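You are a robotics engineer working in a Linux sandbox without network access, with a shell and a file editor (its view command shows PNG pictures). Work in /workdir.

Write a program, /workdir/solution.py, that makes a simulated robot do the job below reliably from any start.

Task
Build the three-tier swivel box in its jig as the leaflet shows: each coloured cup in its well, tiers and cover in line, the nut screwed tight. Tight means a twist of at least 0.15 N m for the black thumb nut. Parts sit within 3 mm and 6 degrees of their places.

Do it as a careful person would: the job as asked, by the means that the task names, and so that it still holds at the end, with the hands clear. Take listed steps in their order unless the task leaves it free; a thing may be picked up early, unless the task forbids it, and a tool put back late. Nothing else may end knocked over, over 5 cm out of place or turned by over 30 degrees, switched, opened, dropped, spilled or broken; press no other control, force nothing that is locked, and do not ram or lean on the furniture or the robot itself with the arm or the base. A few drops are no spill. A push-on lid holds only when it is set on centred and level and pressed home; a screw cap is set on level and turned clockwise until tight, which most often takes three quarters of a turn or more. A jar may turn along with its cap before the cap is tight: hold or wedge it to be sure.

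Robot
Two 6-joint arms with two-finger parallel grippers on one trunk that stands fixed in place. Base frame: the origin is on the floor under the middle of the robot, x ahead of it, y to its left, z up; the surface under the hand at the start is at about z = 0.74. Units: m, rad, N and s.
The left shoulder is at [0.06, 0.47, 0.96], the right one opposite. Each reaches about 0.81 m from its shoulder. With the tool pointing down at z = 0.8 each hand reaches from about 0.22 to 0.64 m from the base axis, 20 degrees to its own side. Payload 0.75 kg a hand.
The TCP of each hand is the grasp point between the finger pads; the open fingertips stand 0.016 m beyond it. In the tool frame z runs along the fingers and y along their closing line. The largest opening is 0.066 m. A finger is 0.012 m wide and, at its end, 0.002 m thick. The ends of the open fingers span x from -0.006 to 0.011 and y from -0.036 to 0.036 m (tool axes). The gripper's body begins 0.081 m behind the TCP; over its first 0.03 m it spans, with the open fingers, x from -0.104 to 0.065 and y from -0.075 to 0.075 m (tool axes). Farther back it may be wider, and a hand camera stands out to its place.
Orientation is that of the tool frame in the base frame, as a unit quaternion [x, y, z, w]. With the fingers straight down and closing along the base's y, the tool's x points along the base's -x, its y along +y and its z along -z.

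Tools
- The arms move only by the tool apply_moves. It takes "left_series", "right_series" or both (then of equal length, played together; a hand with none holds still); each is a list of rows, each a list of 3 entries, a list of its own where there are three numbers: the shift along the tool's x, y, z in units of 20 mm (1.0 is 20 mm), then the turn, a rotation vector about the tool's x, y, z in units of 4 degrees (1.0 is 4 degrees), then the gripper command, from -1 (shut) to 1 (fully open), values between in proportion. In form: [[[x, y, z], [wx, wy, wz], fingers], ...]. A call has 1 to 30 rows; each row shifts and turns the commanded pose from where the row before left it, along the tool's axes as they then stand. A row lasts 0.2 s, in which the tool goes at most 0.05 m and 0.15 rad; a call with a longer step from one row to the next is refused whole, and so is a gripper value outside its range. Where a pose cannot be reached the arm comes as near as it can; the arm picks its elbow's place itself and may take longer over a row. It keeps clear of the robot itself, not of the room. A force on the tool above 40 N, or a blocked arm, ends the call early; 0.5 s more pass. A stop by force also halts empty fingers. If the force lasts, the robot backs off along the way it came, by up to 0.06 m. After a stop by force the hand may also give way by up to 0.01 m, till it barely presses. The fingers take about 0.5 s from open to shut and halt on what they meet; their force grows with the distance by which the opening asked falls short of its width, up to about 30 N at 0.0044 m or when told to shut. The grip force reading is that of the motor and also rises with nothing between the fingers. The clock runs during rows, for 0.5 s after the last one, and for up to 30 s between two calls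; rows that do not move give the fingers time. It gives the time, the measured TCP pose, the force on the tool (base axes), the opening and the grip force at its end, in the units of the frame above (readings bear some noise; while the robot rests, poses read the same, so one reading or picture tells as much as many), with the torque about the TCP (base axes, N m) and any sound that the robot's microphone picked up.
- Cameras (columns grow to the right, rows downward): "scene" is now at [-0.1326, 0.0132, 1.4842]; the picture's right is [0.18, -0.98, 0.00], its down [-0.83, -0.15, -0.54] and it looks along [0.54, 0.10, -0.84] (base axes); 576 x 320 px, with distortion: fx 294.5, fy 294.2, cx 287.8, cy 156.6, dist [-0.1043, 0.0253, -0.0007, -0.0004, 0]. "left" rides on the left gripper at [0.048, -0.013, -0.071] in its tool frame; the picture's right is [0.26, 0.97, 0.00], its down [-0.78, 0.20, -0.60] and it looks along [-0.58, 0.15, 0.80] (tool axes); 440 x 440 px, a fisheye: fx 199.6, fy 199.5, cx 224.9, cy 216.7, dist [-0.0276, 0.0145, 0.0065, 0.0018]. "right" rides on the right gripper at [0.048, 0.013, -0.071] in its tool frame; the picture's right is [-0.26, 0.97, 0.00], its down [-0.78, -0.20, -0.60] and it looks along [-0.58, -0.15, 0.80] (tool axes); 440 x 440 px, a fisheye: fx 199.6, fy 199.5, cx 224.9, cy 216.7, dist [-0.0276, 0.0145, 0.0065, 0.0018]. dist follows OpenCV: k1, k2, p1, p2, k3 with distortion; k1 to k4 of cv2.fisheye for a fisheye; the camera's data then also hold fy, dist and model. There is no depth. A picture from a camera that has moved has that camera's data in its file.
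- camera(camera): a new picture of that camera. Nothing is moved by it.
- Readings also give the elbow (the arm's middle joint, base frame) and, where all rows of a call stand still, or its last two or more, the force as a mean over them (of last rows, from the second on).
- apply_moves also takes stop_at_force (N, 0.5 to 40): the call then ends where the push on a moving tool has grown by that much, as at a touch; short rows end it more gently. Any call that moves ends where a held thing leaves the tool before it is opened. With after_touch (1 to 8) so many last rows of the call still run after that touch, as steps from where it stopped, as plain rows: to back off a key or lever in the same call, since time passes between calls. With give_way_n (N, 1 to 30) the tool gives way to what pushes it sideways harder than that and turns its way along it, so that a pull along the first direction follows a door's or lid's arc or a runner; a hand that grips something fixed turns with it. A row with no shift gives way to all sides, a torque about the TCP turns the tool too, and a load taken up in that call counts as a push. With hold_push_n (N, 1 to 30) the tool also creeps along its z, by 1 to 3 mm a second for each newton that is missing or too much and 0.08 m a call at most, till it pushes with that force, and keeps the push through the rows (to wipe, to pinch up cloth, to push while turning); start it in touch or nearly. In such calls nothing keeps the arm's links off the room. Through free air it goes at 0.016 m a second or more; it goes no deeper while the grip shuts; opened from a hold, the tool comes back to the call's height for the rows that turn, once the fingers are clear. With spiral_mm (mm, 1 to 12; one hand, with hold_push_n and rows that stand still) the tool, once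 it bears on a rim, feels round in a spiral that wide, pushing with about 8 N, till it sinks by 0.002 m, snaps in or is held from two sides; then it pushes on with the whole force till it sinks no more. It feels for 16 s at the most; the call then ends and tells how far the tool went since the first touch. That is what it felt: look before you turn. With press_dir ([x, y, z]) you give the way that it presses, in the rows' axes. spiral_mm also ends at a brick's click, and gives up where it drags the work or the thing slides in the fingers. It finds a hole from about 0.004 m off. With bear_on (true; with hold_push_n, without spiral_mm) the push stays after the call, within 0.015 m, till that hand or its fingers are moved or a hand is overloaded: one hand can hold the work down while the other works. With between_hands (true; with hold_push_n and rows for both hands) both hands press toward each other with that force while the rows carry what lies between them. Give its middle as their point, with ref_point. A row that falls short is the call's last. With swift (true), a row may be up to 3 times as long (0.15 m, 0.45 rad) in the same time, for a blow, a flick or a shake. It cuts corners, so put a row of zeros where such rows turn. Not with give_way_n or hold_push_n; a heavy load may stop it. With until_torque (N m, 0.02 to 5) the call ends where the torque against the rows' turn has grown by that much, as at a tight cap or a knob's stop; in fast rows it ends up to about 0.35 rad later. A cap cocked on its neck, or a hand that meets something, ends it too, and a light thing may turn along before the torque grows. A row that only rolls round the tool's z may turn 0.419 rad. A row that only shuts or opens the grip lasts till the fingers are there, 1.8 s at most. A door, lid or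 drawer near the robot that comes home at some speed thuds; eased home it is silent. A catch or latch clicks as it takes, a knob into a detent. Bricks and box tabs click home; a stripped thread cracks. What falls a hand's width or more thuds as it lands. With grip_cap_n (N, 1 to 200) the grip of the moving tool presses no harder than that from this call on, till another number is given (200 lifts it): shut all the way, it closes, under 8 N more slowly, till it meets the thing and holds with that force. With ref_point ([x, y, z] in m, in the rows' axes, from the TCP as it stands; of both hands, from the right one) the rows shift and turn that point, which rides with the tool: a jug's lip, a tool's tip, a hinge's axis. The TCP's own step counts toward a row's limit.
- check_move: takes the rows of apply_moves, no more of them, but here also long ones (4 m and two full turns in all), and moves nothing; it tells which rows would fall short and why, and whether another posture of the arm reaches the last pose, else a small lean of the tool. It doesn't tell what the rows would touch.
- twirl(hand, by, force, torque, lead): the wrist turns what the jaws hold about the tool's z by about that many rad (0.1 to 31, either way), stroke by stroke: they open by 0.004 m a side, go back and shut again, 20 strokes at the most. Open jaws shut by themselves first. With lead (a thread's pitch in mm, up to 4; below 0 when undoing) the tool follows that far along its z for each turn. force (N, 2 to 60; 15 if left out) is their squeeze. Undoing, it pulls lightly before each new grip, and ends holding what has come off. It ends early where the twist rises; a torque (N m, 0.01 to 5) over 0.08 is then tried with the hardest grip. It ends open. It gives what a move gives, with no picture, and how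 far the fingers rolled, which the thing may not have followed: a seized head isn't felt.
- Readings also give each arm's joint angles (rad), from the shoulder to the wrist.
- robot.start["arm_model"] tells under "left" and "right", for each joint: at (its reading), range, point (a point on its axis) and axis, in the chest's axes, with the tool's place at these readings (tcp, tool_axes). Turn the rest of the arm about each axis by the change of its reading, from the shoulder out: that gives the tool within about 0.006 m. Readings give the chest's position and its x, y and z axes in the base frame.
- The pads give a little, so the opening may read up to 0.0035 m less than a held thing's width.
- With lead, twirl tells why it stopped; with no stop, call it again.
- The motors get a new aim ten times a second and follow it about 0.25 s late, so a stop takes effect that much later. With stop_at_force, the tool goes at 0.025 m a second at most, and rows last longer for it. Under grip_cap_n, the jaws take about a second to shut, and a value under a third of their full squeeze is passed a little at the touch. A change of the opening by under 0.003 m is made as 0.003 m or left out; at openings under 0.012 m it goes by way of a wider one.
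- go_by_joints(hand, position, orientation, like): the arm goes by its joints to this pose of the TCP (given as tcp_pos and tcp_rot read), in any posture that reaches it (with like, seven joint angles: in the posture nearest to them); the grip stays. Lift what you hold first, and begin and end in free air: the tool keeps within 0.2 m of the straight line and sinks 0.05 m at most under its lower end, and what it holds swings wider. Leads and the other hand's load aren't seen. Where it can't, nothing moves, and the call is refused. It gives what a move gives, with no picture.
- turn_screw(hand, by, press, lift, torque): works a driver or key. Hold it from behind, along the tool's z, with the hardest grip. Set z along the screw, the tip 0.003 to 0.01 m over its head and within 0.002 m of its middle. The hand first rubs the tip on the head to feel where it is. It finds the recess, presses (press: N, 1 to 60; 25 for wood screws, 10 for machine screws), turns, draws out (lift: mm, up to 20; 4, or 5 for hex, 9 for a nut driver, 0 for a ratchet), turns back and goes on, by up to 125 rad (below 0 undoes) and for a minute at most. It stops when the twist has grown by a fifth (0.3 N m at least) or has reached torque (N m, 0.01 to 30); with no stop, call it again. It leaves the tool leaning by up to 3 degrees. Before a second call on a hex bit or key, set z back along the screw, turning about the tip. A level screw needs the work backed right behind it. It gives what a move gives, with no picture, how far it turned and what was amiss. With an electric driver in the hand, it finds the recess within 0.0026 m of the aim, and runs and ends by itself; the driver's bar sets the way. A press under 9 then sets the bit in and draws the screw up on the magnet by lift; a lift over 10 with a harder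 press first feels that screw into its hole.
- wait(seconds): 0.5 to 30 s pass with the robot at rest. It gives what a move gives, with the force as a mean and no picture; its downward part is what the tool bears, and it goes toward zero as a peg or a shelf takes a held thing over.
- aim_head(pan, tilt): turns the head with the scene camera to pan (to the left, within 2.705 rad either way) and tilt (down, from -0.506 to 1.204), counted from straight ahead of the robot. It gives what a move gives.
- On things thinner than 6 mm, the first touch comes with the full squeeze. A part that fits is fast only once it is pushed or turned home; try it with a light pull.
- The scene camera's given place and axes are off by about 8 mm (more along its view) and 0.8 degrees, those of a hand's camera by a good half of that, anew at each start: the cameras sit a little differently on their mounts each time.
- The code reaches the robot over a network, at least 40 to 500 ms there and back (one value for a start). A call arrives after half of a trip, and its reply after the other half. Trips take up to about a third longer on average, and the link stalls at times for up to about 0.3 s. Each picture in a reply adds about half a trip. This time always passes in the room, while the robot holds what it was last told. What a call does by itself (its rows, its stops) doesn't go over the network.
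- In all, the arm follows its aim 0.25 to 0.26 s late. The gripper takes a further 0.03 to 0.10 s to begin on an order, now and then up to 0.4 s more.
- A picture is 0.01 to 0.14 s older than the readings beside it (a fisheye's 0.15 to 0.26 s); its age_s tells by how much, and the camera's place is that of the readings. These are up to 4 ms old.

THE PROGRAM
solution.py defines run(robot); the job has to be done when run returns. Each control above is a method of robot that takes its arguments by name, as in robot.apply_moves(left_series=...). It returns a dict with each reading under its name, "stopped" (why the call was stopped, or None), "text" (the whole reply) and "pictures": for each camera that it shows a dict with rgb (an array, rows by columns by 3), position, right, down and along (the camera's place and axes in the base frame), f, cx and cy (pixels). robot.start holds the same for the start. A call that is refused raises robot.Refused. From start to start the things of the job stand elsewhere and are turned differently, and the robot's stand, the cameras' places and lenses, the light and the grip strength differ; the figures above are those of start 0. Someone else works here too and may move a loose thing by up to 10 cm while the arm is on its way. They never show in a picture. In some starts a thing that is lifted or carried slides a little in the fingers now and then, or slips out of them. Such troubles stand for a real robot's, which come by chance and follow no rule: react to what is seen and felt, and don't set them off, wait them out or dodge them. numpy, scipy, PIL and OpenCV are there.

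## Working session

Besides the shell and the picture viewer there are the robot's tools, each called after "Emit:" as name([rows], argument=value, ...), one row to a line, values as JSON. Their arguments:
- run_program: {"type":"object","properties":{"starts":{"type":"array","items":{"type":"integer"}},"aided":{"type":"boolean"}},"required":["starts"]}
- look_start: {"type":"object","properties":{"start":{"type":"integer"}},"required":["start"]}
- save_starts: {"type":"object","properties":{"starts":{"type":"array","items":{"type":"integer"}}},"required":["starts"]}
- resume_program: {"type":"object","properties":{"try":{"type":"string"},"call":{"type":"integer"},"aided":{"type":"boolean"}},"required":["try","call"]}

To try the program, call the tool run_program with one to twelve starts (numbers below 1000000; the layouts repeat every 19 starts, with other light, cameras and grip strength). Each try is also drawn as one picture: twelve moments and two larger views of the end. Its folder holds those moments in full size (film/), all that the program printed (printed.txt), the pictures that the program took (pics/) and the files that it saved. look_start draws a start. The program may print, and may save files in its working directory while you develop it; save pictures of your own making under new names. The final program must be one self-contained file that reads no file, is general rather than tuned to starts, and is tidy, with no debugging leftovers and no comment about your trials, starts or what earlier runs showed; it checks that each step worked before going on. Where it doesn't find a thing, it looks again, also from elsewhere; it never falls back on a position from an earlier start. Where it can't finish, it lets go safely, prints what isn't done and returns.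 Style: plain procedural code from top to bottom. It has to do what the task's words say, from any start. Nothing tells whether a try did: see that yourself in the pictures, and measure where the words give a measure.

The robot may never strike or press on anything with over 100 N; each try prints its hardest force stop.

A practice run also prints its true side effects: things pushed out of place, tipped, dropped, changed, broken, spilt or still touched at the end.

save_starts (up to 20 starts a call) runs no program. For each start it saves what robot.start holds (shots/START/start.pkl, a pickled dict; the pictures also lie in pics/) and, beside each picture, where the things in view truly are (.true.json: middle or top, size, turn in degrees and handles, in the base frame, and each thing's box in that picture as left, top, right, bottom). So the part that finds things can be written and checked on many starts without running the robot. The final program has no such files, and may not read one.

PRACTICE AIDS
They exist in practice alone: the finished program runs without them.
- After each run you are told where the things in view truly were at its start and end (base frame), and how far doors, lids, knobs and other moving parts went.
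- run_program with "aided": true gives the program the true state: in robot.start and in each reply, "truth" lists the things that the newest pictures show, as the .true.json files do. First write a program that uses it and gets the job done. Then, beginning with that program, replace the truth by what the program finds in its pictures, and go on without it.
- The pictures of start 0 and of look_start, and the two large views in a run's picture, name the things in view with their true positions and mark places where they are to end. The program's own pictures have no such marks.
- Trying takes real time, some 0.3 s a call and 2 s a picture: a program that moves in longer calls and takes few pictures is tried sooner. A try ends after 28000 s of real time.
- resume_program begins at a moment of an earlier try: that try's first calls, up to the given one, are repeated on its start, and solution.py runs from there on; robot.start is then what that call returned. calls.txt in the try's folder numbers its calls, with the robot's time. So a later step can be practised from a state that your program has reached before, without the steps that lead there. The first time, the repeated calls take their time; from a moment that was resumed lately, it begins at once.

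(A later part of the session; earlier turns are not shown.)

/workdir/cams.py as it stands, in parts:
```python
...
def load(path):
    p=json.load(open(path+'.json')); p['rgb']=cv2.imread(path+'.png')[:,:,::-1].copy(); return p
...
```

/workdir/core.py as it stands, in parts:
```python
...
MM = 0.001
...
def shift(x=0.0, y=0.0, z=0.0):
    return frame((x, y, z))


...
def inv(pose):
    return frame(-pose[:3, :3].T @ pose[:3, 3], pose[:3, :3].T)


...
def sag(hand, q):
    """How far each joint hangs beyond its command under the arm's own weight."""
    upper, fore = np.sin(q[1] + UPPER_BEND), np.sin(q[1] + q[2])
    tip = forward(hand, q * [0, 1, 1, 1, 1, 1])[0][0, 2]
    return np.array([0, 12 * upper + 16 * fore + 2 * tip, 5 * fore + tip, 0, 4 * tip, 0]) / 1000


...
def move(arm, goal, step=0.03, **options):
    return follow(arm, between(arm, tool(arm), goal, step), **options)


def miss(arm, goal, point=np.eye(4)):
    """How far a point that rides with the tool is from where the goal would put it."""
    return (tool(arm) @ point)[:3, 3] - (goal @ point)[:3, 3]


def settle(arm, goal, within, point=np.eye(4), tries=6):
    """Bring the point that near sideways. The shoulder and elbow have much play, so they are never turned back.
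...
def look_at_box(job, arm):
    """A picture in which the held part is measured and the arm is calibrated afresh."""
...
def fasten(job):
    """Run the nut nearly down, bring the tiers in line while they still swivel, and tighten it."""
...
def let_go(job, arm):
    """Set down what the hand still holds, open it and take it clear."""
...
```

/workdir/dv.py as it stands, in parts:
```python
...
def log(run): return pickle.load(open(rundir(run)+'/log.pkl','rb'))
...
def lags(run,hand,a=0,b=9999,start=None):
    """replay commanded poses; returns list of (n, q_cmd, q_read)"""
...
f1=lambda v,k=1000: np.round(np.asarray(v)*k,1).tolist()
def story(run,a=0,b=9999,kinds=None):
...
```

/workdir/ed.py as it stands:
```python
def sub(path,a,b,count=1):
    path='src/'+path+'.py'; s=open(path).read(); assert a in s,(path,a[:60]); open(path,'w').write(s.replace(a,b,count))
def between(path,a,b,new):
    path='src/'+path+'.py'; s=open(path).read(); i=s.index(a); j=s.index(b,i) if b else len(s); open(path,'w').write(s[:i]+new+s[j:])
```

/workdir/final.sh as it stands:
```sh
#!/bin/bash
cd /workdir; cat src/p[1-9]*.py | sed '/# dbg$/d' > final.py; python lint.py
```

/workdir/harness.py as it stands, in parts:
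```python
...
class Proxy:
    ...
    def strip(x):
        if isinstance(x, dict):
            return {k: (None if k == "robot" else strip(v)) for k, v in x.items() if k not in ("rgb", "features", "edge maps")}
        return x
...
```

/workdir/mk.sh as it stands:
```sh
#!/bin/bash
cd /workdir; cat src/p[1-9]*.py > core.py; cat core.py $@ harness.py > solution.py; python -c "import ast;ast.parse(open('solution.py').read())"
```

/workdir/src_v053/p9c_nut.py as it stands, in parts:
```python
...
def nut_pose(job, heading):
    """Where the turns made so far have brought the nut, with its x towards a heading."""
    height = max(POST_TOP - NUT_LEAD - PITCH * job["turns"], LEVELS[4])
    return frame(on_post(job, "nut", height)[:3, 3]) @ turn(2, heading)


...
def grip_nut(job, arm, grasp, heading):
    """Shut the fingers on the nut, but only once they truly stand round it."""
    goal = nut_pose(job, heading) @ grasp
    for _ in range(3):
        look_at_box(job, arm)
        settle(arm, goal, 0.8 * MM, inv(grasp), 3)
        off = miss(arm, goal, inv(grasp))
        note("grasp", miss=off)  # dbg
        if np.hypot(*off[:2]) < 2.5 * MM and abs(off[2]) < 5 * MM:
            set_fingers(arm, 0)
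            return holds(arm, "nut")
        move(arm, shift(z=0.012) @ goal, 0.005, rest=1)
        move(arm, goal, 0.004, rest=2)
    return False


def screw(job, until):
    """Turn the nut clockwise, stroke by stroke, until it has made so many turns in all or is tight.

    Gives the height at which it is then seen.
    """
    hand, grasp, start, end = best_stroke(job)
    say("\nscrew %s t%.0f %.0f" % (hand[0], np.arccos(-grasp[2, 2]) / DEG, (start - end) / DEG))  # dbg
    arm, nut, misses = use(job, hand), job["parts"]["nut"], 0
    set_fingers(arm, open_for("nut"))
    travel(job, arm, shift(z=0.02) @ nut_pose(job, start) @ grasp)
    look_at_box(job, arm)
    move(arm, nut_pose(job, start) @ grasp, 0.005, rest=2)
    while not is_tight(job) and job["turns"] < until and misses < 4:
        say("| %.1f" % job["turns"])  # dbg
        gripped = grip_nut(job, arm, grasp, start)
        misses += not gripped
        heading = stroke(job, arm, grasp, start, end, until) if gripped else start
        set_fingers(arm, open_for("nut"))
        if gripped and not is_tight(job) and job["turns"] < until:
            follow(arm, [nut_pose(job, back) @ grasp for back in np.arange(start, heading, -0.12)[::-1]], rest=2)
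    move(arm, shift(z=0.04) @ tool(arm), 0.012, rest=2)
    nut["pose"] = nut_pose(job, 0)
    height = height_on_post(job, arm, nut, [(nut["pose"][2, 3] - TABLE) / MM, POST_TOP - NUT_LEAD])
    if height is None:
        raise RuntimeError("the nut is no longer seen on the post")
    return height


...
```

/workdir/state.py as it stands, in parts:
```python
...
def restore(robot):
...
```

```bash
cd /workdir && python - <<'E'
from dv import *
run='055_start5003'; L=log(run); hand='right'
Z={z[0]:z for z in lags(run,hand)}
for e in L:
    n=e.get('n',-1)
    if not 345<=n<=400: continue
    if e['kind']=='say': print('   say',e['what'])
    if e['kind']=='grasp': print('   G',f1(e['miss']))
    if e['kind']=='call' and e['name']!='camera':
        r=e['reply']; a=e['args']; rows=a.get(hand+'_series') or []
        z=Z.get(n)
        print(n,len(rows),'pos',f1(r[hand+'_tcp_pos']),'F',np.round(r[hand+'_wrist_force']).astype(int).tolist(),'w',r[hand+'_gripper_width'],'q',np.round(np.delete(r[hand+'_joint angles'],2),3).tolist(), 'dcmd',f1(sum(np.array(x[0]) for x in rows)*0.02), 'lag', z and np.round((z[2]-z[1]-sag(hand,z[2]))*1000).astype(int).tolist())
E
```

```text
346 6 pos [501.3, -71.6, 863.7] F [-6, -5, 4] w 0.0425 q [0.63, 0.923, 0.784, 0.326, 1.347, -1.361] dcmd [4.3, -3.7, 16.2] lag [5, -39, -3, -2, 4, 11]
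   say | 0.0
348 2 pos [499.4, -71.6, 863.3] F [-19, -13, -1] w 0.0425 q [0.628, 0.925, 0.785, 0.332, 1.354, -1.372] dcmd [-0.3, 2.9, -0.8] lag [5, -30, -14, 3, 7, 10]
   G [-0.6, 0.3, -1.7]
349 1 pos [500.2, -72.1, 861.8] F [20, 14, 7] w 0.0257 q [0.627, 0.923, 0.792, 0.335, 1.344, -1.375] dcmd [0.0, 0.0, 0.0] lag [3, -31, -6, 5, -3, 7]
350 11 pos [496.4, -72.8, 861.4] F [18, 15, -6] w 0.0257 q [0.716, 0.728, 1.161, 0.08, 0.942, -0.218] dcmd [-7.8, 0.1, -20.0] lag [3, 10, -14, 3, 8, -4]
   say 0.07
351 11 pos [495.7, -70.1, 860.9] F [-17, -18, 0] w 0.0257 q [0.824, 0.833, 0.96, -0.26, 1.18, 1.054] dcmd [9.9, 1.0, 19.9] lag [3, -30, -10, 9, 5, -4]
   say 0.01
352 5 pos [496.2, -70.2, 859.9] F [-17, -19, 0] w 0.0257 q [0.834, 0.901, 0.833, -0.288, 1.311, 1.309] dcmd [0.2, 0.3, 0.0] lag [2, -35, 2, 7, -7, -1]
   say -0.04
353 1 pos [496.5, -70.5, 861.0] F [3, 2, 2] w 0.0425 q [0.834, 0.902, 0.829, -0.291, 1.314, 1.311] dcmd [0.0, 0.0, 0.0] lag [2, -34, -2, 4, -3, 1]
354 22 pos [500.0, -72.8, 865.1] F [-22, -15, -1] w 0.0425 q [0.628, 0.916, 0.792, 0.326, 1.349, -1.375] dcmd [-2.0, -2.7, -1.8] lag [5, -36, -5, 1, 2, 5]
   say | 0.4
356 2 pos [500.1, -72.6, 865.1] F [-14, -10, 0] w 0.0425 q [0.628, 0.916, 0.792, 0.326, 1.349, -1.375] dcmd [-3.1, 1.1, 1.9] lag [0, -33, -14, -3, 11, -2]
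   G [0.3, -0.7, 0.6]
357 1 pos [500.1, -72.3, 865.1] F [0, -1, 5] w 0.0257 q [0.628, 0.916, 0.791, 0.33, 1.349, -1.37] dcmd [0.0, 0.0, 0.0] lag [-1, -32, -15, 1, 11, 3]
358 11 pos [498.9, -72.7, 864.3] F [18, 14, -2] w 0.0257 q [0.712, 0.726, 1.155, 0.087, 0.944, -0.216] dcmd [-6.1, -0.5, -18.1] lag [-3, 4, -18, 7, 11, -10]
   say 0.04
359 11 pos [497.1, -70.7, 862.7] F [-15, -18, 1] w 0.0257 q [0.822, 0.831, 0.956, -0.264, 1.182, 1.058] dcmd [9.6, 1.5, 20.1] lag [1, -38, -6, 1, 4, -7]
   say 0.08
360 5 pos [497.6, -69.9, 862.6] F [-18, -22, 0] w 0.0257 q [0.834, 0.915, 0.798, -0.29, 1.339, 1.312] dcmd [0.2, 0.3, 0.0] lag [1, -29, -23, 0, 17, -4]
   say 0.05
361 1 pos [497.9, -70.3, 863.8] F [1, 2, 2] w 0.0425 q [0.834, 0.915, 0.792, -0.293, 1.344, 1.312] dcmd [0.0, 0.0, 0.0] lag [1, -28, -28, -3, 23, -4]
362 22 pos [500.3, -71.7, 861.9] F [-23, -16, 0] w 0.0425 q [0.628, 0.929, 0.778, 0.33, 1.354, -1.365] dcmd [-2.0, -2.7, -1.8] lag [4, -26, -20, 0, 12, 9]
   say | 0.7
364 2 pos [499.6, -72.0, 857.3] F [13, 9, 2] w 0.0425 q [0.628, 0.93, 0.794, 0.33, 1.342, -1.374] dcmd [-2.3, 1.5, -1.1] lag [-1, -15, -19, 6, 7, 7]
   G [-0.5, -0.2, -6.9]
365 5 pos [500.9, -70.9, 883.2] F [-1, -1, -7] w 0.0425 q [0.63, 0.902, 0.759, 0.325, 1.384, -1.358] dcmd [-15.7, -4.1, -42.5] lag [-1, 19, -21, 5, 6, 3]
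366 7 pos [497.0, -71.3, 861.6] F [-8, -7, 2] w 0.0425 q [0.632, 0.92, 0.799, 0.332, 1.346, -1.374] dcmd [17.4, 8.1, 46.0] lag [2, -28, -21, 4, 6, 5]
368 2 pos [500.4, -69.6, 860.4] F [-3, -2, 2] w 0.0425 q [0.632, 0.925, 0.794, 0.33, 1.332, -1.374] dcmd [1.5, -6.1, -1.0] lag [7, -23, -26, 2, 17, 10]
369 2 pos [501.1, -71.3, 858.5] F [6, 6, 2] w 0.0425 q [0.63, 0.925, 0.799, 0.328, 1.328, -1.375] dcmd [2.2, 2.7, -0.6] lag [8, -23, -21, -1, -4, 10]
370 2 pos [498.7, -72.3, 858.4] F [1, 2, 2] w 0.0425 q [0.628, 0.925, 0.799, 0.333, 1.34, -1.377] dcmd [0.2, 1.4, -0.3] lag [8, -23, -20, -1, 1, 10]
   G [-1.2, -0.3, -5.8]
371 5 pos [500.8, -73.2, 878.2] F [0, 1, -9] w 0.0425 q [0.627, 0.915, 0.752, 0.326, 1.395, -1.36] dcmd [-14.6, -6.2, -40.7] lag [6, 18, -22, 4, 12, 5]
372 6 pos [501.7, -71.8, 863.3] F [5, 2, 6] w 0.0425 q [0.628, 0.934, 0.768, 0.326, 1.361, -1.363] dcmd [12.5, 7.3, 42.4] lag [2, -18, -50, -3, 25, 18]
374 2 pos [502.0, -71.2, 860.3] F [4, 1, 4] w 0.0425 q [0.628, 0.934, 0.775, 0.328, 1.347, -1.379] dcmd [-1.5, -1.8, 0.2] lag [1, -17, -42, -4, 22, 10]
375 2 pos [498.5, -72.0, 859.3] F [-22, -15, -1] w 0.0425 q [0.628, 0.937, 0.775, 0.333, 1.363, -1.377] dcmd [0.2, 3.5, -0.0] lag [2, -15, -42, -2, 21, 0]
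376 2 pos [500.9, -71.5, 856.5] F [10, 8, 3] w 0.0425 q [0.628, 0.937, 0.784, 0.333, 1.344, -1.374] dcmd [3.5, -4.0, -1.1] lag [6, -14, -34, 4, 14, 1]
   G [0.8, 0.4, -7.7]
377 5 pos [499.1, -73.5, 879.8] F [10, 6, -6] w 0.0425 q [0.628, 0.901, 0.775, 0.328, 1.384, -1.36] dcmd [-17.6, -0.2, -40.2] lag [-1, 13, -18, 6, 5, 0]
378 6 pos [498.3, -74.9, 859.4] F [-7, -5, 3] w 0.0425 q [0.628, 0.922, 0.799, 0.323, 1.351, -1.372] dcmd [15.5, 5.0, 43.3] lag [-1, -31, -19, 1, 11, 5]
379 1 pos [498.2, -74.8, 859.3] F [-6, -5, 4] w 0.0425 q [0.628, 0.922, 0.799, 0.325, 1.351, -1.372] dcmd [0.0, 0.0, 0.0] lag [-2, -31, -19, 3, 11, 5]
   say | 0.7
381 2 pos [501.4, -70.9, 858.1] F [-19, -16, 1] w 0.0425 q [0.63, 0.927, 0.796, 0.328, 1.328, -1.375] dcmd [-3.2, -5.9, -0.1] lag [0, -27, -22, -4, 20, 10]
382 2 pos [500.0, -70.9, 858.3] F [-21, -15, 0] w 0.0425 q [0.628, 0.929, 0.794, 0.337, 1.335, -1.375] dcmd [3.3, 2.1, -1.2] lag [5, -25, -24, 0, 10, 12]
383 2 pos [500.4, -71.4, 858.0] F [-7, -4, 2] w 0.0425 q [0.628, 0.93, 0.794, 0.335, 1.337, -1.382] dcmd [2.0, 0.3, -0.1] lag [6, -24, -25, 6, 7, 8]
   G [0.4, 0.7, -6.2]
384 5 pos [501.9, -71.1, 878.0] F [-2, 0, -7] w 0.0425 q [0.628, 0.916, 0.75, 0.326, 1.384, -1.367] dcmd [-18.5, -4.5, -41.1] lag [-1, 18, -25, 6, 9, -4]
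385 6 pos [496.3, -73.1, 860.4] F [5, 3, 4] w 0.0425 q [0.63, 0.916, 0.808, 0.332, 1.347, -1.37] dcmd [15.2, 9.2, 41.3] lag [1, -33, -16, 5, 10, 3]
387 2 pos [502.3, -70.6, 860.1] F [-7, -5, 3] w 0.0425 q [0.63, 0.918, 0.808, 0.328, 1.314, -1.375] dcmd [1.4, -8.1, -1.2] lag [6, -31, -16, -1, 12, 8]
388 2 pos [497.9, -72.3, 857.6] F [-18, -14, 0] w 0.0425 q [0.628, 0.918, 0.817, 0.337, 1.326, -1.381] dcmd [0.8, 4.3, -0.2] lag [6, -32, -7, 5, 2, 5]
389 2 pos [500.0, -71.7, 858.3] F [-21, -14, 0] w 0.0425 q [0.628, 0.92, 0.81, 0.333, 1.325, -1.381] dcmd [1.3, -3.3, -0.3] lag [7, -29, -14, 7, 15, 6]
   G [0.2, 0.4, -5.8]
390 5 pos [503.2, -70.8, 879.7] F [-3, -2, -8] w 0.0425 q [0.628, 0.913, 0.754, 0.325, 1.375, -1.358] dcmd [-16.2, -4.9, -43.1] lag [5, 13, -15, 6, 2, 3]
391 6 pos [497.7, -72.7, 861.7] F [4, 2, 6] w 0.0425 q [0.63, 0.922, 0.796, 0.328, 1.353, -1.379] dcmd [13.7, 11.6, 43.5] lag [3, -32, -20, 1, 9, 1]
393 2 pos [502.4, -72.3, 859.2] F [-10, -6, 3] w 0.0425 q [0.627, 0.922, 0.805, 0.33, 1.325, -1.374] dcmd [1.7, -6.9, -1.3] lag [6, -32, -11, 0, 9, 0]
394 2 pos [500.3, -71.5, 857.8] F [-20, -14, -1] w 0.0425 q [0.628, 0.93, 0.791, 0.332, 1.34, -1.374] dcmd [-3.4, 4.6, 1.2] lag [1, -23, -24, -1, 10, 10]
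   G [0.3, 0.4, -6.3]
395 5 pos [500.9, -72.1, 877.9] F [0, 0, -8] w 0.0425 q [0.628, 0.909, 0.764, 0.326, 1.379, -1.361] dcmd [-14.6, -5.5, -40.7] lag [0, 11, -13, 4, 7, 4]
396 6 pos [499.8, -72.0, 861.3] F [4, 2, 6] w 0.0425 q [0.628, 0.923, 0.792, 0.332, 1.346, -1.379] dcmd [14.7, 7.8, 41.4] lag [-1, -33, -18, 3, 6, 1]
397 1 pos [499.6, -72.0, 861.0] F [4, 1, 5] w 0.0425 q [0.628, 0.923, 0.792, 0.332, 1.346, -1.379] dcmd [0.0, 0.0, 0.0] lag [-1, -33, -18, 3, 6, 1]
   say | 0.7
399 2 pos [500.6, -70.4, 857.7] F [-20, -17, 0] w 0.0425 q [0.63, 0.934, 0.785, 0.332, 1.34, -1.372] dcmd [-0.9, -3.9, -0.0] lag [0, -23, -25, 2, 20, 2]
400 2 pos [500.2, -70.8, 856.8] F [-3, -2, 1] w 0.0425 q [0.63, 0.934, 0.787, 0.332, 1.34, -1.372] dcmd [3.3, 1.7, -1.0] lag [6, -23, -23, 1, 6, 12]
```

```bash
cd /workdir && ls runs | sed 's/_start.*//' | sort | uniq -c | tail -32 | awk '{printf "%s:%s ",$2,$1}'; echo; cat > t64.py <<'E'
from dv import *
import re
for r in sorted(sum((glob.glob('runs/%s*'%a) for a in sys.argv[1:]),[])):
    r=r[5:]
    if not os.path.exists('runs/'+r+'/log.pkl'): continue
    L=pickle.load(open('runs/'+r+'/log.pkl','rb'))
    f=[e['n'] for e in L if e['kind']=='snap' and e['tag']=='fasten']
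    if not f or not any(e['kind']=='snap' and e['tag']=='surveyed' for e in L): continue
    t=[e['n'] for e in L if e['kind']=='snap' and e['tag']=='tighten']+[1e9]
    G=[(e['n'],e['miss']) for e in L if e['kind']=='grasp' and e['n']>f[0]]
    bad=[(n,m) for n,m in G if np.hypot(*m[:2])>=2.5*MM or abs(m[2])>=5*MM]
    probes=[];name=None;c=0
    for e in L:
        if e['kind']=='leg':
            if c>2 and 'cup' not in name: probes.append((name,c))
            name=e['name'];c=0
        if e['kind']=='lined': c+=1
    if c>2: probes.append((name,c))
    says=[e['what'].strip() for e in L if e['kind']=='say']
    ev={k:sum(w.startswith(k) for w in says) for k in 'LOST COCKED STUCK PUTBACK BLOCKED WEDGED ASTRAY BEARING drag'.split()}
    print(r,'grips',len(G),'low',sum(m[2]<-5*MM for n,m in bad),'high',sum(m[2]>5*MM for n,m in bad),'side',sum(np.hypot(*m[:2])>=2.5*MM for n,m in bad),'late',sum(n>t[0] for n,m in bad),probes,{k:v for k,v in ev.items() if v})
E
python t64.py 036 037 038 039 04 05
```

```text
024:1 025:1 026:1 027:10 028:9 029:1 030:1 031:1 032:1 033:12 034:1 035:8 036:8 037:9 038:1 039:1 040:9 041:10 042:10 043:1 044:1 045:1 046:1 047:1 048:1 049:1 050:1 051:1 052:8 053:10 054:2 055:10 
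036_start1015 grips 28 low 1 high 0 side 2 late 0 [] {'LOST': 1, 'COCKED': 3, 'drag': 1}
036_start1016 grips 30 low 1 high 0 side 0 late 0 [] {'LOST': 1, 'COCKED': 1}
036_start1017 grips 17 low 0 high 0 side 0 late 0 [] {}
036_start1018 grips 26 low 0 high 0 side 0 late 0 [] {}
036_start1019 grips 34 low 4 high 0 side 0 late 4 [('pale tier', 4), ('dark tier', 4)] {}
036_start1021 grips 18 low 1 high 0 side 0 late 1 [] {}
036_start1023 grips 26 low 1 high 0 side 0 late 1 [] {}
036_start1024 grips 19 low 1 high 1 side 0 late 0 [] {}
037_start1026 grips 25 low 4 high 0 side 1 late 2 [] {'LOST': 1}
037_start1027 grips 17 low 0 high 0 side 0 late 0 [] {'LOST': 1}
037_start1028 grips 29 low 0 high 0 side 0 late 0 [('cover', 4)] {}
037_start1029 grips 18 low 1 high 0 side 0 late 1 [] {}
037_start1030 grips 39 low 2 high 0 side 0 late 1 [] {'LOST': 1, 'BLOCKED': 1}
037_start1031 grips 24 low 1 high 0 side 2 late 3 [] {'LOST': 2}
037_start1032 grips 29 low 4 high 0 side 0 late 0 [] {}
037_start1033 grips 18 low 1 high 0 side 0 late 1 [] {}
037_start1034 grips 25 low 1 high 0 side 0 late 1 [] {'drag': 1}
040_start1035 grips 32 low 1 high 0 side 1 late 1 [] {'LOST': 1}
040_start1036 grips 19 low 2 high 0 side 0 late 1 [] {}
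040_start1037 grips 34 low 4 high 0 side 1 late 4 [] {'COCKED': 2}
040_start1038 grips 41 low 8 high 0 side 0 late 3 [('dark tier', 5), ('cover', 4)] {}
040_start1039 grips 17 low 0 high 0 side 0 late 0 [] {'LOST': 2}
040_start1040 grips 17 low 0 high 0 side 0 late 0 [] {}
040_start1041 grips 17 low 0 high 0 side 0 late 0 [] {}
040_start1042 grips 27 low 2 high 0 side 0 late 2 [('dark tier', 5)] {'LOST': 1}
040_start1043 grips 17 low 0 high 0 side 0 late 0 [] {}
043_start2011 grips 26 low 2 high 0 side 0 late 0 [('collar', 3), ('nut', 3)] {'LOST': 3}
044_start2011 grips 25 low 0 high 0 side 0 late 0 [] {'LOST': 1, 'BEARING': 8}
052_start1021 grips 17 low 0 high 0 side 0 late 0 [] {}
052_start1044 grips 17 low 0 high 0 side 0 late 0 [] {'BEARING': 1}
052_start1045 grips 24 low 3 high 0 side 0 late 1 [] {'LOST': 1}
052_start1046 grips 18 low 1 high 0 side 0 late 1 [('dark tier', 4)] {}
052_start1047 grips 31 low 1 high 0 side 1 late 2 [] {'COCKED': 1}
052_start1048 grips 17 low 0 high 0 side 0 late 0 [('dark tier', 3)] {}
052_start2011 grips 25 low 0 high 0 side 0 late 0 [] {}
052_start252 grips 26 low 1 high 0 side 2 late 2 [] {}
054_start3004 grips 38 low 0 high 0 side 1 late 0 [] {}
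054_start3006 grips 37 low 0 high 0 side 0 late 0 [] {}
055_start5000 grips 17 low 0 high 0 side 0 late 0 [] {}
055_start5001 grips 46 low 4 high 0 side 0 late 2 [] {}
055_start5002 grips 23 low 1 high 0 side 0 late 0 [] {}
055_start5003 grips 44 low 20 high 0 side 0 late 0 [] {}
055_start5004 grips 19 low 0 high 0 side 1 late 0 [] {}
055_start5005 grips 25 low 1 high 0 side 0 late 1 [] {'drag': 1}
055_start5006 grips 32 low 1 high 0 side 0 late 1 [] {}
055_start5007 grips 19 low 2 high 0 side 1 late 0 [] {}
055_start5008 grips 25 low 0 high 0 side 0 late 0 [] {}
055_start5009 grips 35 low 4 high 0 side 2 late 0 [] {}
```

```bash
cd /workdir && cat resume.py && python - <<'E'
from ed import *
sub('src/p9c_nut.py','''    """Shut the fingers on the nut, but only once they truly stand round it."""
    goal = nut_pose(job, heading) @ grasp
    for _ in range(3):
        look_at_box(job, arm)
        settle(arm, goal, 0.8 * MM, inv(grasp), 3)
''','''    """Shut the fingers on the nut, but only once they truly stand round it. A hand that sinks aims higher."""
    aim = goal = nut_pose(job, heading) @ grasp
    for _ in range(3):
        look_at_box(job, arm)
        settle(arm, aim, 0.8 * MM, inv(grasp), 3)
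''')
sub('src/p9c_nut.py','''        move(arm, shift(z=0.012) @ goal, 0.005, rest=1)
        move(arm, goal, 0.004, rest=2)
''','''        aim = shift(z=np.clip(-miss(arm, aim, inv(grasp))[2], 0, 4 * MM)) @ goal
        move(arm, shift(z=0.012) @ aim, 0.005, rest=1)
        move(arm, aim, 0.004, rest=2)
''')
sub('src/p9c_nut.py','''        misses += not gripped
''','''        misses = 0 if gripped else misses + 1
''')
E
diff -r src src_v053
```

```text
import sys,zlib,base64
from dv import *
run,tag=sys.argv[1:3]; k=int(sys.argv[3]) if len(sys.argv)>3 else -1
e=[e for e in log(run) if e['kind']=='snap' and e['tag']==tag][k]
open('state.py','w').write(f'''

RESUME_AT = {e['n']}
def restore(robot):
    import zlib, base64, pickle
    job = pickle.loads(zlib.decompress(base64.b64decode({base64.b64encode(zlib.compress(e['data']))!r})))
    job["robot"] = robot
    for arm in job["arms"].values():
        arm["robot"] = robot
        if arm["held"]:
            name = min((n for n, p in job["parts"].items() if p["kind"] == arm["held"]["kind"] and "in hand" in p), key=lambda n: np.abs(job["parts"][n]["in hand"] - arm["held"]["in hand"]).sum())
            arm["held"] = job["parts"][name]
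    return job
''')
print('resume at',e['n'])Traceback (most recent call last):
  File "<stdin>", line 2, in <module>
  File "/workdir/ed.py", line 2, in sub
    path='src/'+path+'.py'; s=open(path).read(); assert a in s,(path,a[:60]); open(path,'w').write(s.replace(a,b,count))
                              ~~~~^^^^^^
FileNotFoundError: [Errno 2] No such file or directory: 'src/src/p9c_nut.py.py'
```

```bash
cd /workdir && python - <<'E'
from ed import *
sub('p9c_nut','''    """Shut the fingers on the nut, but only once they truly stand round it."""
    goal = nut_pose(job, heading) @ grasp
    for _ in range(3):
        look_at_box(job, arm)
        settle(arm, goal, 0.8 * MM, inv(grasp), 3)
''','''    """Shut the fingers on the nut, but only once they truly stand round it. A hand that sinks aims higher."""
    aim = goal = nut_pose(job, heading) @ grasp
    for _ in range(3):
        look_at_box(job, arm)
        settle(arm, aim, 0.8 * MM, inv(grasp), 3)
''')
sub('p9c_nut','''        move(arm, shift(z=0.012) @ goal, 0.005, rest=1)
        move(arm, goal, 0.004, rest=2)
''','''        aim = shift(z=np.clip(-miss(arm, aim, inv(grasp))[2], 0, 4 * MM)) @ goal
        move(arm, shift(z=0.012) @ aim, 0.005, rest=1)
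        move(arm, aim, 0.004, rest=2)
''')
sub('p9c_nut','''        misses += not gripped
''','''        misses = 0 if gripped else misses + 1
''')
E
diff -r src src_v053; python resume.py 055_start5003 fasten; echo; cat > r_fasten.py <<'E'


def run(robot):
    job = restore(robot)
    fasten(job)
    print("fastened")
    for arm in job["arms"].values():
        let_go(job, arm)
E
./mk.sh state.py r_fasten.py
```

```text
diff -r src/p9c_nut.py src_v053/p9c_nut.py
65,66c65,66
<     """Shut the fingers on the nut, but only once they truly stand round it. A hand that sinks aims higher."""
<     aim = goal = nut_pose(job, heading) @ grasp
---
>     """Shut the fingers on the nut, but only once they truly stand round it."""
>     goal = nut_pose(job, heading) @ grasp
69c69
<         settle(arm, aim, 0.8 * MM, inv(grasp), 3)
---
>         settle(arm, goal, 0.8 * MM, inv(grasp), 3)
75,77c75,76
<         aim = shift(z=np.clip(-miss(arm, aim, inv(grasp))[2], 0, 4 * MM)) @ goal
<         move(arm, shift(z=0.012) @ aim, 0.005, rest=1)
<         move(arm, aim, 0.004, rest=2)
---
>         move(arm, shift(z=0.012) @ goal, 0.005, rest=1)
>         move(arm, goal, 0.004, rest=2)
96c95
<         misses = 0 if gripped else misses + 1
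---
>         misses += not gripped
resume at 342
```

Emit:
resume_program(try="055_start5003", call=342, aided=true)

```text
start 5003: the program ran to its end; ended at 1028 s after 251 calls; force stops 0; side effects: none; picture: runs/056_start5003/film.png
truly, at the start (base frame, m): pale tier middle [0.494, 0.166, 0.751], turned -102.0 degrees; dark tier middle [0.419, -0.226, 0.751], turned -101.0 degrees; swivel cover middle [0.313, -0.102, 0.746], turned 77.0 degrees; little lacquered cup middle [0.397, 0.165, 0.748], turned 149.0 degrees; little lacquered cup middle [0.477, 0.277, 0.748], turned -168.0 degrees; little lacquered cup middle [0.574, 0.126, 0.748], turned -83.0 degrees; little lacquered cup middle [0.407, -0.079, 0.748], turned -175.0 degrees; little lacquered cup middle [0.306, 0.195, 0.748], turned 151.0 degrees; little lacquered cup middle [0.557, 0.282, 0.748], turned -91.0 degrees; black thumb nut middle [0.374, 0.063, 0.752], turned -20.0 degrees; bottom tier middle [0.5, -0.02, 0.793], turned -90.0 degrees; leaflet middle [0.719, 0.058, 0.873], turned -92.0 degrees
truly, at the end (base frame, m): pale tier middle [0.5, -0.02, 0.778], turned -91.0 degrees; dark tier middle [0.5, -0.02, 0.801], turned -91.0 degrees; swivel cover middle [0.5, -0.02, 0.819], turned -91.0 degrees; little lacquered cup middle [0.501, 0.016, 0.756], turned 1.0 degrees; little lacquered cup middle [0.5, -0.03, 0.756], turned -143.0 degrees; little lacquered cup middle [0.499, 0.016, 0.779], turned -76.0 degrees; little lacquered cup middle [0.499, -0.029, 0.779], turned -148.0 degrees; little lacquered cup middle [0.499, 0.016, 0.802], turned -148.0 degrees; little lacquered cup middle [0.5, -0.029, 0.802], turned -90.0 degrees; black thumb nut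 middle [0.499, -0.07, 0.845], turned -90.0 degrees; stepped roof middle [0.4, -0.64, 0.769], turned -90.0 degrees; grooved post middle [0.55, -0.512, 0.797], turned -90.0 degrees; grooved post middle [0.55, -0.578, 0.797], turned 0.0 degrees
truly, parts that move: door lever turns from 0 (shut) to 40 (open) degrees: -0 at the start, -0 to -0 on the way, -0 at the end
fastened
calls 593 t 1027.8 cpu 12 MB 144
```

```bash
cd /workdir; python -c "
from dv import *
story('056_start5003',340,900)
" | cut -c1-2500; sed -n 1,60p src/p1_frames.py; cat src/p3_track.py src/p5_calib.py
```

```text
 
screw r t18 135 | 0.0 G[-0.4,0.5,-2.4] 0.01 -0.01 -0.02 | 0.4 G[0.6,-0.3,3.3] -0.01 0.09 0.13 | 0.7 G[-0.0,0.1,-0.8] 0.05 0.04 0.05 | 1.1 G[-2.5,-1.7,-3.2] G[0.1,0.3,-4.3] 0.02 0.04 0.02 | 1.5 G[-0.4,0.5,-1.2] 0.02 -0.04 -0.03 | 1.9 G[-0.0,0.7,0.2] 0.02 0.04 -0.06 | 2.2 G[-0.2,-0.1,-3.5] 0.10 -0.04 0.07 | 2.6 G[-0.6,0.0,-0.2] -0.02 0.02 0.03 | 3.0 G[0.3,0.3,-1.3] 0.01 0.01 -0.01 | 3.4 G[-0.6,0.5,-0.7] 0.01 -0.05 0.02 | 3.7 G[-0.7,-1.0,-3.2] -0.04 0.01 -0.03 | 4.1 G[-1.0,1.8,-1.5] 0.02 -0.05 0.01 | 4.5 G[0.3,-0.0,0.5] -0.01 -0.07 0.03 | 4.9 G[-0.7,-0.2,-0.3] -0.04 0.11 0.07 | 5.2 G[0.8,0.4,-0.1] 0.04 0.02 0.06 0.04 seat0.82[0.4,1.8,-1.0],89.9 D[-3.4,3.8,-2.0] D[-3.3,4.1,-2.5] D[-3.4,1.5,-1.7] line0.87[0.4,-0.3,0.2],-0.7 line0.90[0.4,0.3,-0.1],-0.8 line0.79[0.3,-0.1,-0.3],-0.9 
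screw r t18 135 | 5.5 G[-0.0,0.4,-9.2] G[-0.6,-0.3,-1.6] 0.02 -0.03 -0.02 -0.04 0.00 -0.01 0.02 0.05 0.07 | 5.9 G[0.7,-0.0,-4.3] 0.14 0.10 0.14 0.23 0.31 | 6.1 G[-0.3,-0.0,-2.1] 0.29 | 6.2 G[-1.1,0.6,1.1] 0.31 | 6.2 G[-0.4,-0.6,-0.8] 0.34 | 6.2 G[0.5,0.5,0.1] 0.30 | 6.3 G[0.6,-0.0,-0.7] 0.38 | 6.3 G[-1.6,-0.2,-2.4] 0.37 | 6.4 G[0.0,0.1,2.0] 0.32 seat0.81[-1.0,-0.2,0.1],89.9 line0.87[0.2,-0.5,0.3],-0.6 line0.90[0.4,0.2,-0.2],-0.6 line0.80[0.1,-0.3,-0.3],-0.5
"""Build the three-tier swivel box in its jig.

The head camera finds the jig, which fixes the world frame. Each arm is calibrated against the jig
with its own camera, and the hand cameras map the table. The parts then go in one by one in the
leaflet's order, each measured where it lies, in the fingers and in its place. At last the tiers
are swivelled against the jig's stop and the nut is screwed tight.

Poses are 4x4 matrices in metres; the sizes of things are written in millimetres.
"""
from itertools import product

import cv2
import numpy as np
from scipy.ndimage import gaussian_filter1d
from scipy.spatial import ConvexHull
from scipy.spatial.distance import cdist
from scipy.spatial.transform import Rotation

MM = 0.001
DEG = np.pi / 180
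TABLE = 0.74
SIDE = {"right": 1, "left": -1}


# ---------------------------------------------------------------- frames

def frame(position=(0, 0, 0), rotation=np.eye(3)):
    pose = np.eye(4)
    pose[:3, :3] = rotation
    pose[:3, 3] = position
    return pose


def shift(x=0.0, y=0.0, z=0.0):
    return frame((x, y, z))


def turn(axis, angle):
    """Rotation about the x (0), y (1) or z (2) axis."""
    i, j = (axis + 1) % 3, (axis + 2) % 3
    pose = np.eye(4)
    pose[i, i] = pose[j, j] = np.cos(angle)
    pose[j, i] = np.sin(angle)
    pose[i, j] = -pose[j, i]
    return pose


def inv(pose):
    return frame(-pose[:3, :3].T @ pose[:3, 3], pose[:3, :3].T)


def at(pose, points):
    """Points given in a pose's own frame, in its parent's."""
    return np.asarray(points, float) @ pose[:3, :3].T + pose[:3, 3]


def nudge(step):
    """The pose made of a shift and a rotation vector."""
    return frame(step[:3], cv2.Rodrigues(np.array(step[3:], float))[0])

# ---------------------------------------------------------------- fitting shapes to pictures

FISHEYE_RADIUS = 208


def project(picture, points):
    """Pixels of points given in the camera's frame."""
    x, y, z = np.moveaxis(points, -1, 0)
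    d = picture["dist"]
    if picture["model"] == "fisheye":
        radius = np.hypot(x, y) + 1e-12
        angle = np.arctan2(radius, z)
        a2 = angle * angle
        scale = angle * (1 + a2 * (d[0] + a2 * (d[1] + a2 * (d[2] + a2 * d[3])))) / radius
        u, v = scale * x, scale * y
    else:
        x, y = x / z, y / z
        r2 = x * x + y * y
        scale = 1 + r2 * (d[0] + r2 * (d[1] + r2 * d[4]))
        u = x * scale + 2 * d[2] * x * y + d[3] * (r2 + 2 * x * x)
        v = y * scale + 2 * d[3] * x * y + d[2] * (r2 + 2 * y * y)
    return np.stack([picture["f"] * u + picture["cx"], picture["fy"] * v + picture["cy"]], -1)


def in_view(picture, pixels):
    height, width = picture["rgb"].shape[:2]
    inside = (pixels > 4).all(-1) & (pixels < [width - 5, height - 5]).all(-1)
    if picture["model"] == "fisheye":
        inside &= np.hypot(pixels[..., 0] - picture["cx"], pixels[..., 1] - picture["cy"]) < FISHEYE_RADIUS
    return inside


def given_pose(picture):
    u, _, v = np.linalg.svd(np.array([picture["right"], picture["down"], picture["along"]]).T)
    return frame(picture["position"], u @ v)


def hidden(points, eye, planes):
    """Which points a convex solid hides from the eye."""
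    start = planes[:, :3] @ eye + planes[:, 3]
    slope = (points - eye) @ planes[:, :3].T
    meet = -start / np.where(slope == 0, 1e-12, slope)
    return np.where(slope < 0, meet, 0).max(1).clip(0) < np.where(slope >= 0, meet, 1).min(1).clip(None, 1)


def silhouette(points, eye, step=1.5 * MM):
    """The outline of a convex body as seen from the eye, as rows of point and direction."""
    view = points.mean(0) - eye
    view /= np.linalg.norm(view)
    rays = points - eye
    flat = rays @ np.linalg.svd(view[None])[2][1:].T / (rays @ view)[:, None]
    loop = points[cv2.convexHull(np.float32(flat * 1000), returnPoints=False)[:, 0]]
    loop = np.vstack([loop, loop[:1]])
    length = np.r_[0, np.cumsum(np.linalg.norm(np.cross(np.diff(loop, axis=0), view), axis=1))]
    along = np.arange(0, length[-1], step) + np.array([[-0.6 * step], [0], [0.6 * step]])
    before, here, after = np.stack([np.interp(along % length[-1], length, c) for c in loop.T], -1)
    return np.c_[here, (after - before) / np.linalg.norm(after - before, axis=1)[:, None]]


def outline(picture, shape, pose, blocks):
    """Visible edge points of a shape at `pose` (camera frame), with their pixels and normals."""
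    eye = inv(pose)[:3, 3]
    edges = np.vstack([shape["edges"]] + [silhouette(body, eye) for body in shape["rounds"]])
    for planes in shape["solids"]:
        edges = edges[~hidden(edges[:, :3], eye, planes)]
    for place, planes in blocks:
        local = inv(place)
        edges = edges[~hidden(at(local @ pose, edges[:, :3]), local[:3, 3], planes)]
    points = at(pose, edges[:, :3])
    pixels = project(picture, points)
    way = (project(picture, at(pose, edges[:, :3] + 1e-4 * edges[:, 3:])) - pixels) / 1e-4
    size = np.linalg.norm(way, axis=1)
    good = in_view(picture, pixels) & (points[:, 2] > 0.01)
    good &= size > 0.12 * picture["f"] / np.linalg.norm(points, axis=1)
    return edges[good, :3], pixels[good], way[good, ::-1] * [-1, 1] / size[good, None]


def features(picture):
    """Brightness and two colour contrasts, all logarithmic so that the light matters little."""
    if "features" not in picture:
        red, green, blue = np.moveaxis(np.log(picture["rgb"].astype(np.float32) + 40), 2, 0)
        picture["features"] = np.dstack([(red + green + blue) / 3, 0.8 * (blue - red), green - (red + blue) / 2])
    return picture["features"]


def edges_across(picture, pixels, normals, reach):
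    """Offsets and strengths of the four best edges along each normal."""
    steps = np.arange(-reach - 2, reach + 2.01, 0.5)
    profile = 0
    for aside in (-1.5, -0.5, 0.5, 1.5):
        spots = np.float32((pixels + aside * normals[:, ::-1] * [1, -1])[:, None] + steps[:, None] * normals[:, None])
        profile = profile + cv2.remap(features(picture), spots, None, cv2.INTER_CUBIC, None, cv2.BORDER_REPLICATE)
    slope = np.linalg.norm(gaussian_filter1d(profile / 2, 1.2, axis=1, order=1)[:, 3:-3], axis=2)
    before, here, after = slope[:, :-2], slope[:, 1:-1], slope[:, 2:]
    peaks = np.where((here > before) & (here >= after), here, 0)
    offsets = steps[4:-4] + 0.25 * (before - after) / np.minimum(before - 2 * here + after, -1e-9)
    best = np.argsort(-peaks, axis=1)[:, :4]
    strengths = np.take_along_axis(peaks, best, 1)
    return np.where(strengths > 0, np.take_along_axis(offsets, best, 1), 99), strengths


def pixel_slopes(picture, pose, points):
    """How the points' pixels move with each of the six nudges of the pose."""
    moved = np.array([project(picture, at(pose @ nudge(step), points)) for step in np.eye(7, 6) * 1e-5])
    return np.moveaxis(moved[:6] - moved[6], 0, -1) / 1e-5


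def refine(picture, shape, guess, doubt, blocks, start=None, reaches=(4, 2.5, 2)):
    """The pose near `guess` that lays the shape's edges best on the picture's; None if it is out of sight."""
    prior = np.linalg.inv(doubt)
    pose = guess if start is None else start
    for reach in reaches:
        points, pixels, normals = outline(picture, shape, pose, blocks)
        if len(points) < 12:
            return None
        offsets, strengths = edges_across(picture, pixels, normals, reach)
        slopes = np.einsum("nk,nkj->nj", normals, pixel_slopes(picture, pose, points))
        belief = strengths ** 2 / (strengths ** 2 + 0.04 ** 2) * (0.3 + 0.7 * strengths / (strengths[:, :1] + 1e-9))
        share = 1 / np.exp(-cdist(pixels, pixels, "sqeuclidean") / 2.5).sum(1)
        so_far, step = gap(guess, pose), np.zeros(6)
        for sigma in np.geomspace(reach / 2, max(0.45, reach / 6), 6):
            weights = belief * np.exp(-0.5 * ((offsets - (slopes @ step)[:, None]) / sigma) ** 2)
            weights *= share[:, None] / (weights.sum(1, keepdims=True) + 0.1)
            trust = 0.3 / max(sigma, 0.5) ** 2
            info = trust * slopes.T @ (slopes * weights.sum(1)[:, None])
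            step = np.linalg.solve(info + prior, trust * slopes.T @ (weights * offsets).sum(1) - prior @ so_far)
        pose = pose @ nudge(step)
    off = gap(guess, pose)
    return {"pose": pose, "info": info, "pull": prior @ off, "surprise": off @ prior @ off,
            "weights": weights.sum(1) / share,  # dbg
            "score": weights.sum() / share.sum(), "size": share.sum(), "points": points}


def evidence(fit):
    """How much of a picture's edges a fit explains, less what it claims in vain and how far it strays."""
    return (fit["score"] - 0.45) * fit["size"] - 0.25 * fit["surprise"]


def edge_maps(picture):
    """For twelve directions, how much each pixel looks like an edge across that direction."""
    if "edge maps" not in picture:
        smooth = cv2.GaussianBlur(features(picture), (0, 0), 0.8)
        gx, gy = cv2.Sobel(smooth, -1, 1, 0) / 8, cv2.Sobel(smooth, -1, 0, 1) / 8
        xx, xy, yy = (gx * gx).sum(2), (gx * gy).sum(2), (gy * gy).sum(2)
        strength = np.sqrt(xx + yy) / (np.sqrt(xx + yy) + 0.05)
        agree = (((xx - yy) * np.cos(a) + 2 * xy * np.sin(a)) / (xx + yy + 1e-9) for a in np.arange(12) * np.pi / 6)
        picture["edge maps"] = np.float16([cv2.GaussianBlur(a.clip(0, 1) ** 4 * strength, (0, 0), 1) for a in agree])
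    return picture["edge maps"]


def edge_rates(maps, layer, pixels, slopes, steps):
    """How well the pixels lie on edges once each of the steps has moved them."""
    u, v = np.moveaxis(np.float32(pixels[:, :, None] + 0.5) + slopes @ np.float32(steps.T), 1, 0).astype(np.int32)
    return maps[layer, v.clip(0, maps.shape[1] - 1), u.clip(0, maps.shape[2] - 1)].mean(0, np.float32)


def search(picture, shape, guess, doubt, blocks, draws=3000, tries=3):
    """Like refine, but first tries many poses within the doubt."""
    points, pixels, normals = outline(picture, shape, guess, blocks)
    if len(points) < 12:
        return None
    points, pixels, normals = [rows[::max(1, len(rows) // 150)] for rows in (points, pixels, normals)]
    maps = edge_maps(picture)
    layer = np.round(np.arctan2(normals[:, 1], normals[:, 0]) * 12 / np.pi).astype(int)[:, None] % 12
    root = np.linalg.cholesky(doubt)
    slopes = np.float32(pixel_slopes(picture, guess, points) @ root)
    random = np.random.default_rng(0)
    pool = 1.2 * random.normal(size=(1, draws, 6))
    for scatter in (0.5, 0.3, 0.2, 0.1, 0):
        flat = pool.reshape(-1, 6)
        rates = np.concatenate([edge_rates(maps, layer, pixels, slopes, flat[first:first + 1000])
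                                for first in range(0, len(flat), 1000)])
        rates = (rates - 0.002 * (flat ** 2).sum(1)).reshape(len(pool), -1)
        if len(pool) == 1:
            leaders = flat[np.argsort(-rates[0])[:30]]
        else:
            leaders = pool[np.arange(len(pool)), rates.argmax(1)][np.argsort(-rates.max(1))]
        pool = leaders[:, None] + scatter * random.normal(size=(30, 30, 6)) * np.linspace(0, 1.4, 30)[:, None]
    fits, tried = [], []
    for leader in leaders:
        across = np.einsum("nk,nkj,j->n", normals, slopes, leader)
        if len(tried) < tries and all(np.std(across - other) > 1.2 for other in tried):
            tried.append(across)
            fits.append(refine(picture, shape, guess, doubt, blocks, guess @ nudge(root @ leader)))
    return max(filter(None, fits), key=evidence, default=None)


# ---------------------------------------------------------------- calibration
# An arm's errors are six joint offsets, a shift of its shoulder and a nudge of its camera.

def fit_mount(arm, picture):
    """Find the camera's true seat from the open fingers in its picture; the clearest picture so far counts."""
    picture = dict(picture, features=features(dict(picture)) * np.float32([0.35, 0.1, 0.1]))
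    doubt = spread((2.8, 2.8, 7), 0.35, arm["given mount"])
    fit = search(picture, finger_shape(arm["opening"]), inv(arm["given mount"]), doubt, [], tries=4)
    if fit and fit["score"] > 0.55:
        arm["finger fits"].append(fit)
    best = max(arm["finger fits"], key=evidence, default=None)
    arm["mount"] = inv(best["pose"]) if best else arm["given mount"]
    if best:
        doubt = np.linalg.inv(np.linalg.inv(doubt) + best["info"]) + spread(0.4, 0.1)
    into_camera = adjoint(inv(arm["mount"]))
    arm["prior"] = np.diag(np.r_[3.5 * DEG, np.full(5, 2.5 * DEG), 0.02, 0.02, 0.006, np.zeros(6)] ** 2)
    arm["prior"][9:, 9:] = into_camera @ doubt @ into_camera.T
    arm["doubt"] = arm["prior"]


def camera_at(arm, q):
    """The camera's true pose, and how it moves (in world axes) with each of the arm's errors."""
    errors = arm["errors"]
    pose, screws = forward(arm["hand"], q + errors[:6])
    base = frame(errors[6:9])
    camera = base @ pose @ arm["mount"] @ nudge(errors[9:])
    return camera, np.c_[adjoint(base) @ screws, np.eye(6, 3), adjoint(camera)]


def take_picture(arm):
    """A hand camera's picture, with its true pose, the doubt about that, and what the hand itself hides."""
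    picture = dict(arm["robot"].camera(camera=arm["hand"])["pictures"][arm["hand"]])
    q = inverse(arm["hand"], given_pose(picture) @ inv(arm["given mount"]))
    picture["q"] = arm["q"] = arm["q"] + wrap(q - arm["q"])
    place_picture(arm, picture)
    seat = inv(picture["pose"]) @ picture["tool"]
    picture["blocks"] = [(seat, PALM_SOLID)] + [(seat @ shift(y=side * arm["opening"] / 2), planes)
                                               for side in (-1, 1) for planes in FINGER_SOLIDS[side]]
    return picture


def place_picture(arm, picture):
    picture["pose"], slopes = camera_at(arm, picture["q"])
    picture["tool"] = tool_at(arm, picture["q"])
    picture["doubt"] = slopes @ arm["doubt"] @ slopes.T + spread(0.4, 0.15, picture["tool"])


def doubt_at(picture, pose):
    """The camera's doubt, as doubt about a thing at this pose."""
    into_pose = adjoint(inv(pose))
    return into_pose @ picture["doubt"] @ into_pose.T


def calibrate(arm, jig, picture, fit):
    """Add a sighting of the jig, and solve for the errors that explain all sightings best."""
    soften = np.linalg.inv(np.eye(6) + fit["info"] @ spread(0.3, 0.1, inv(jig) @ picture["tool"]))
    arm["sightings"].append((picture["q"], fit["pose"], soften @ fit["info"], soften @ fit["pull"]))
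    prior = np.linalg.inv(arm["prior"])
    for stage in range(4):
        info, pull = prior, -prior @ arm["errors"]
        for q, seen, weight, bias in arm["sightings"]:
            camera, slopes = camera_at(arm, q)
            slopes = -adjoint(inv(jig)) @ slopes
            off = gap(seen, inv(camera) @ jig)
            trust = 1 / (1 + off @ weight @ off / 20) if stage > 1 else 1
            info = info + trust * slopes.T @ weight @ slopes
            pull = pull + trust * slopes.T @ (bias - weight @ off)
        arm["doubt"] = np.linalg.inv(info)
        arm["errors"] = arm["errors"] + arm["doubt"] @ pull
    place_picture(arm, picture)
```

```bash
cd /workdir && ./final.sh; cp final.py solution.py && cp final.py final_v057.py && rm -rf src_v057 && cp -r src src_v057 && diff final_v053.py solution.py; md5sum solution.py; grep -n "dbg\|pickle\|open(\|truth\|snapshot\|note(\|say(" solution.py
```

```text
unused set()
let_go shadow  unused  undefined {'trouble'}
run shadow  unused  undefined {'trouble'}
long [] lines 1973
no doc ['frame', 'shift', 'inv', 'wrap', 'yaw_of', 'lean_of', 'upright', 'apart', 'shoulder', 'tool', 'line', 'ring', 'rim', 'uprights', 'corners', 'lathe', 'jig_shape', 'slab_shape', 'in_view', 'given_pose', 'new_arm', 'go_by_joints', 'move', 'set_fingers', 'place_picture', 'cells', 'footprint', 'disc', 'unlike_table', 'colour_at', 'hand_cloud', 'part_cloud', 'lift_needed', 'open_for', 'cheapest', 'least', 'parking_pose', 'park', 'holds', 'hole_of', 'run']
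1790,1791c1790,1791
<     """Shut the fingers on the nut, but only once they truly stand round it."""
<     goal = nut_pose(job, heading) @ grasp
---
>     """Shut the fingers on the nut, but only once they truly stand round it. A hand that sinks aims higher."""
>     aim = goal = nut_pose(job, heading) @ grasp
1794c1794
<         settle(arm, goal, 0.8 * MM, inv(grasp), 3)
---
>         settle(arm, aim, 0.8 * MM, inv(grasp), 3)
1799,1800c1799,1801
<         move(arm, shift(z=0.012) @ goal, 0.005, rest=1)
<         move(arm, goal, 0.004, rest=2)
---
>         aim = shift(z=np.clip(-miss(arm, aim, inv(grasp))[2], 0, 4 * MM)) @ goal
>         move(arm, shift(z=0.012) @ aim, 0.005, rest=1)
>         move(arm, aim, 0.004, rest=2)
1817c1818
<         misses += not gripped
---
>         misses = 0 if gripped else misses + 1
e3f3618bea3377061562649f1cbdf4db  solution.py
```

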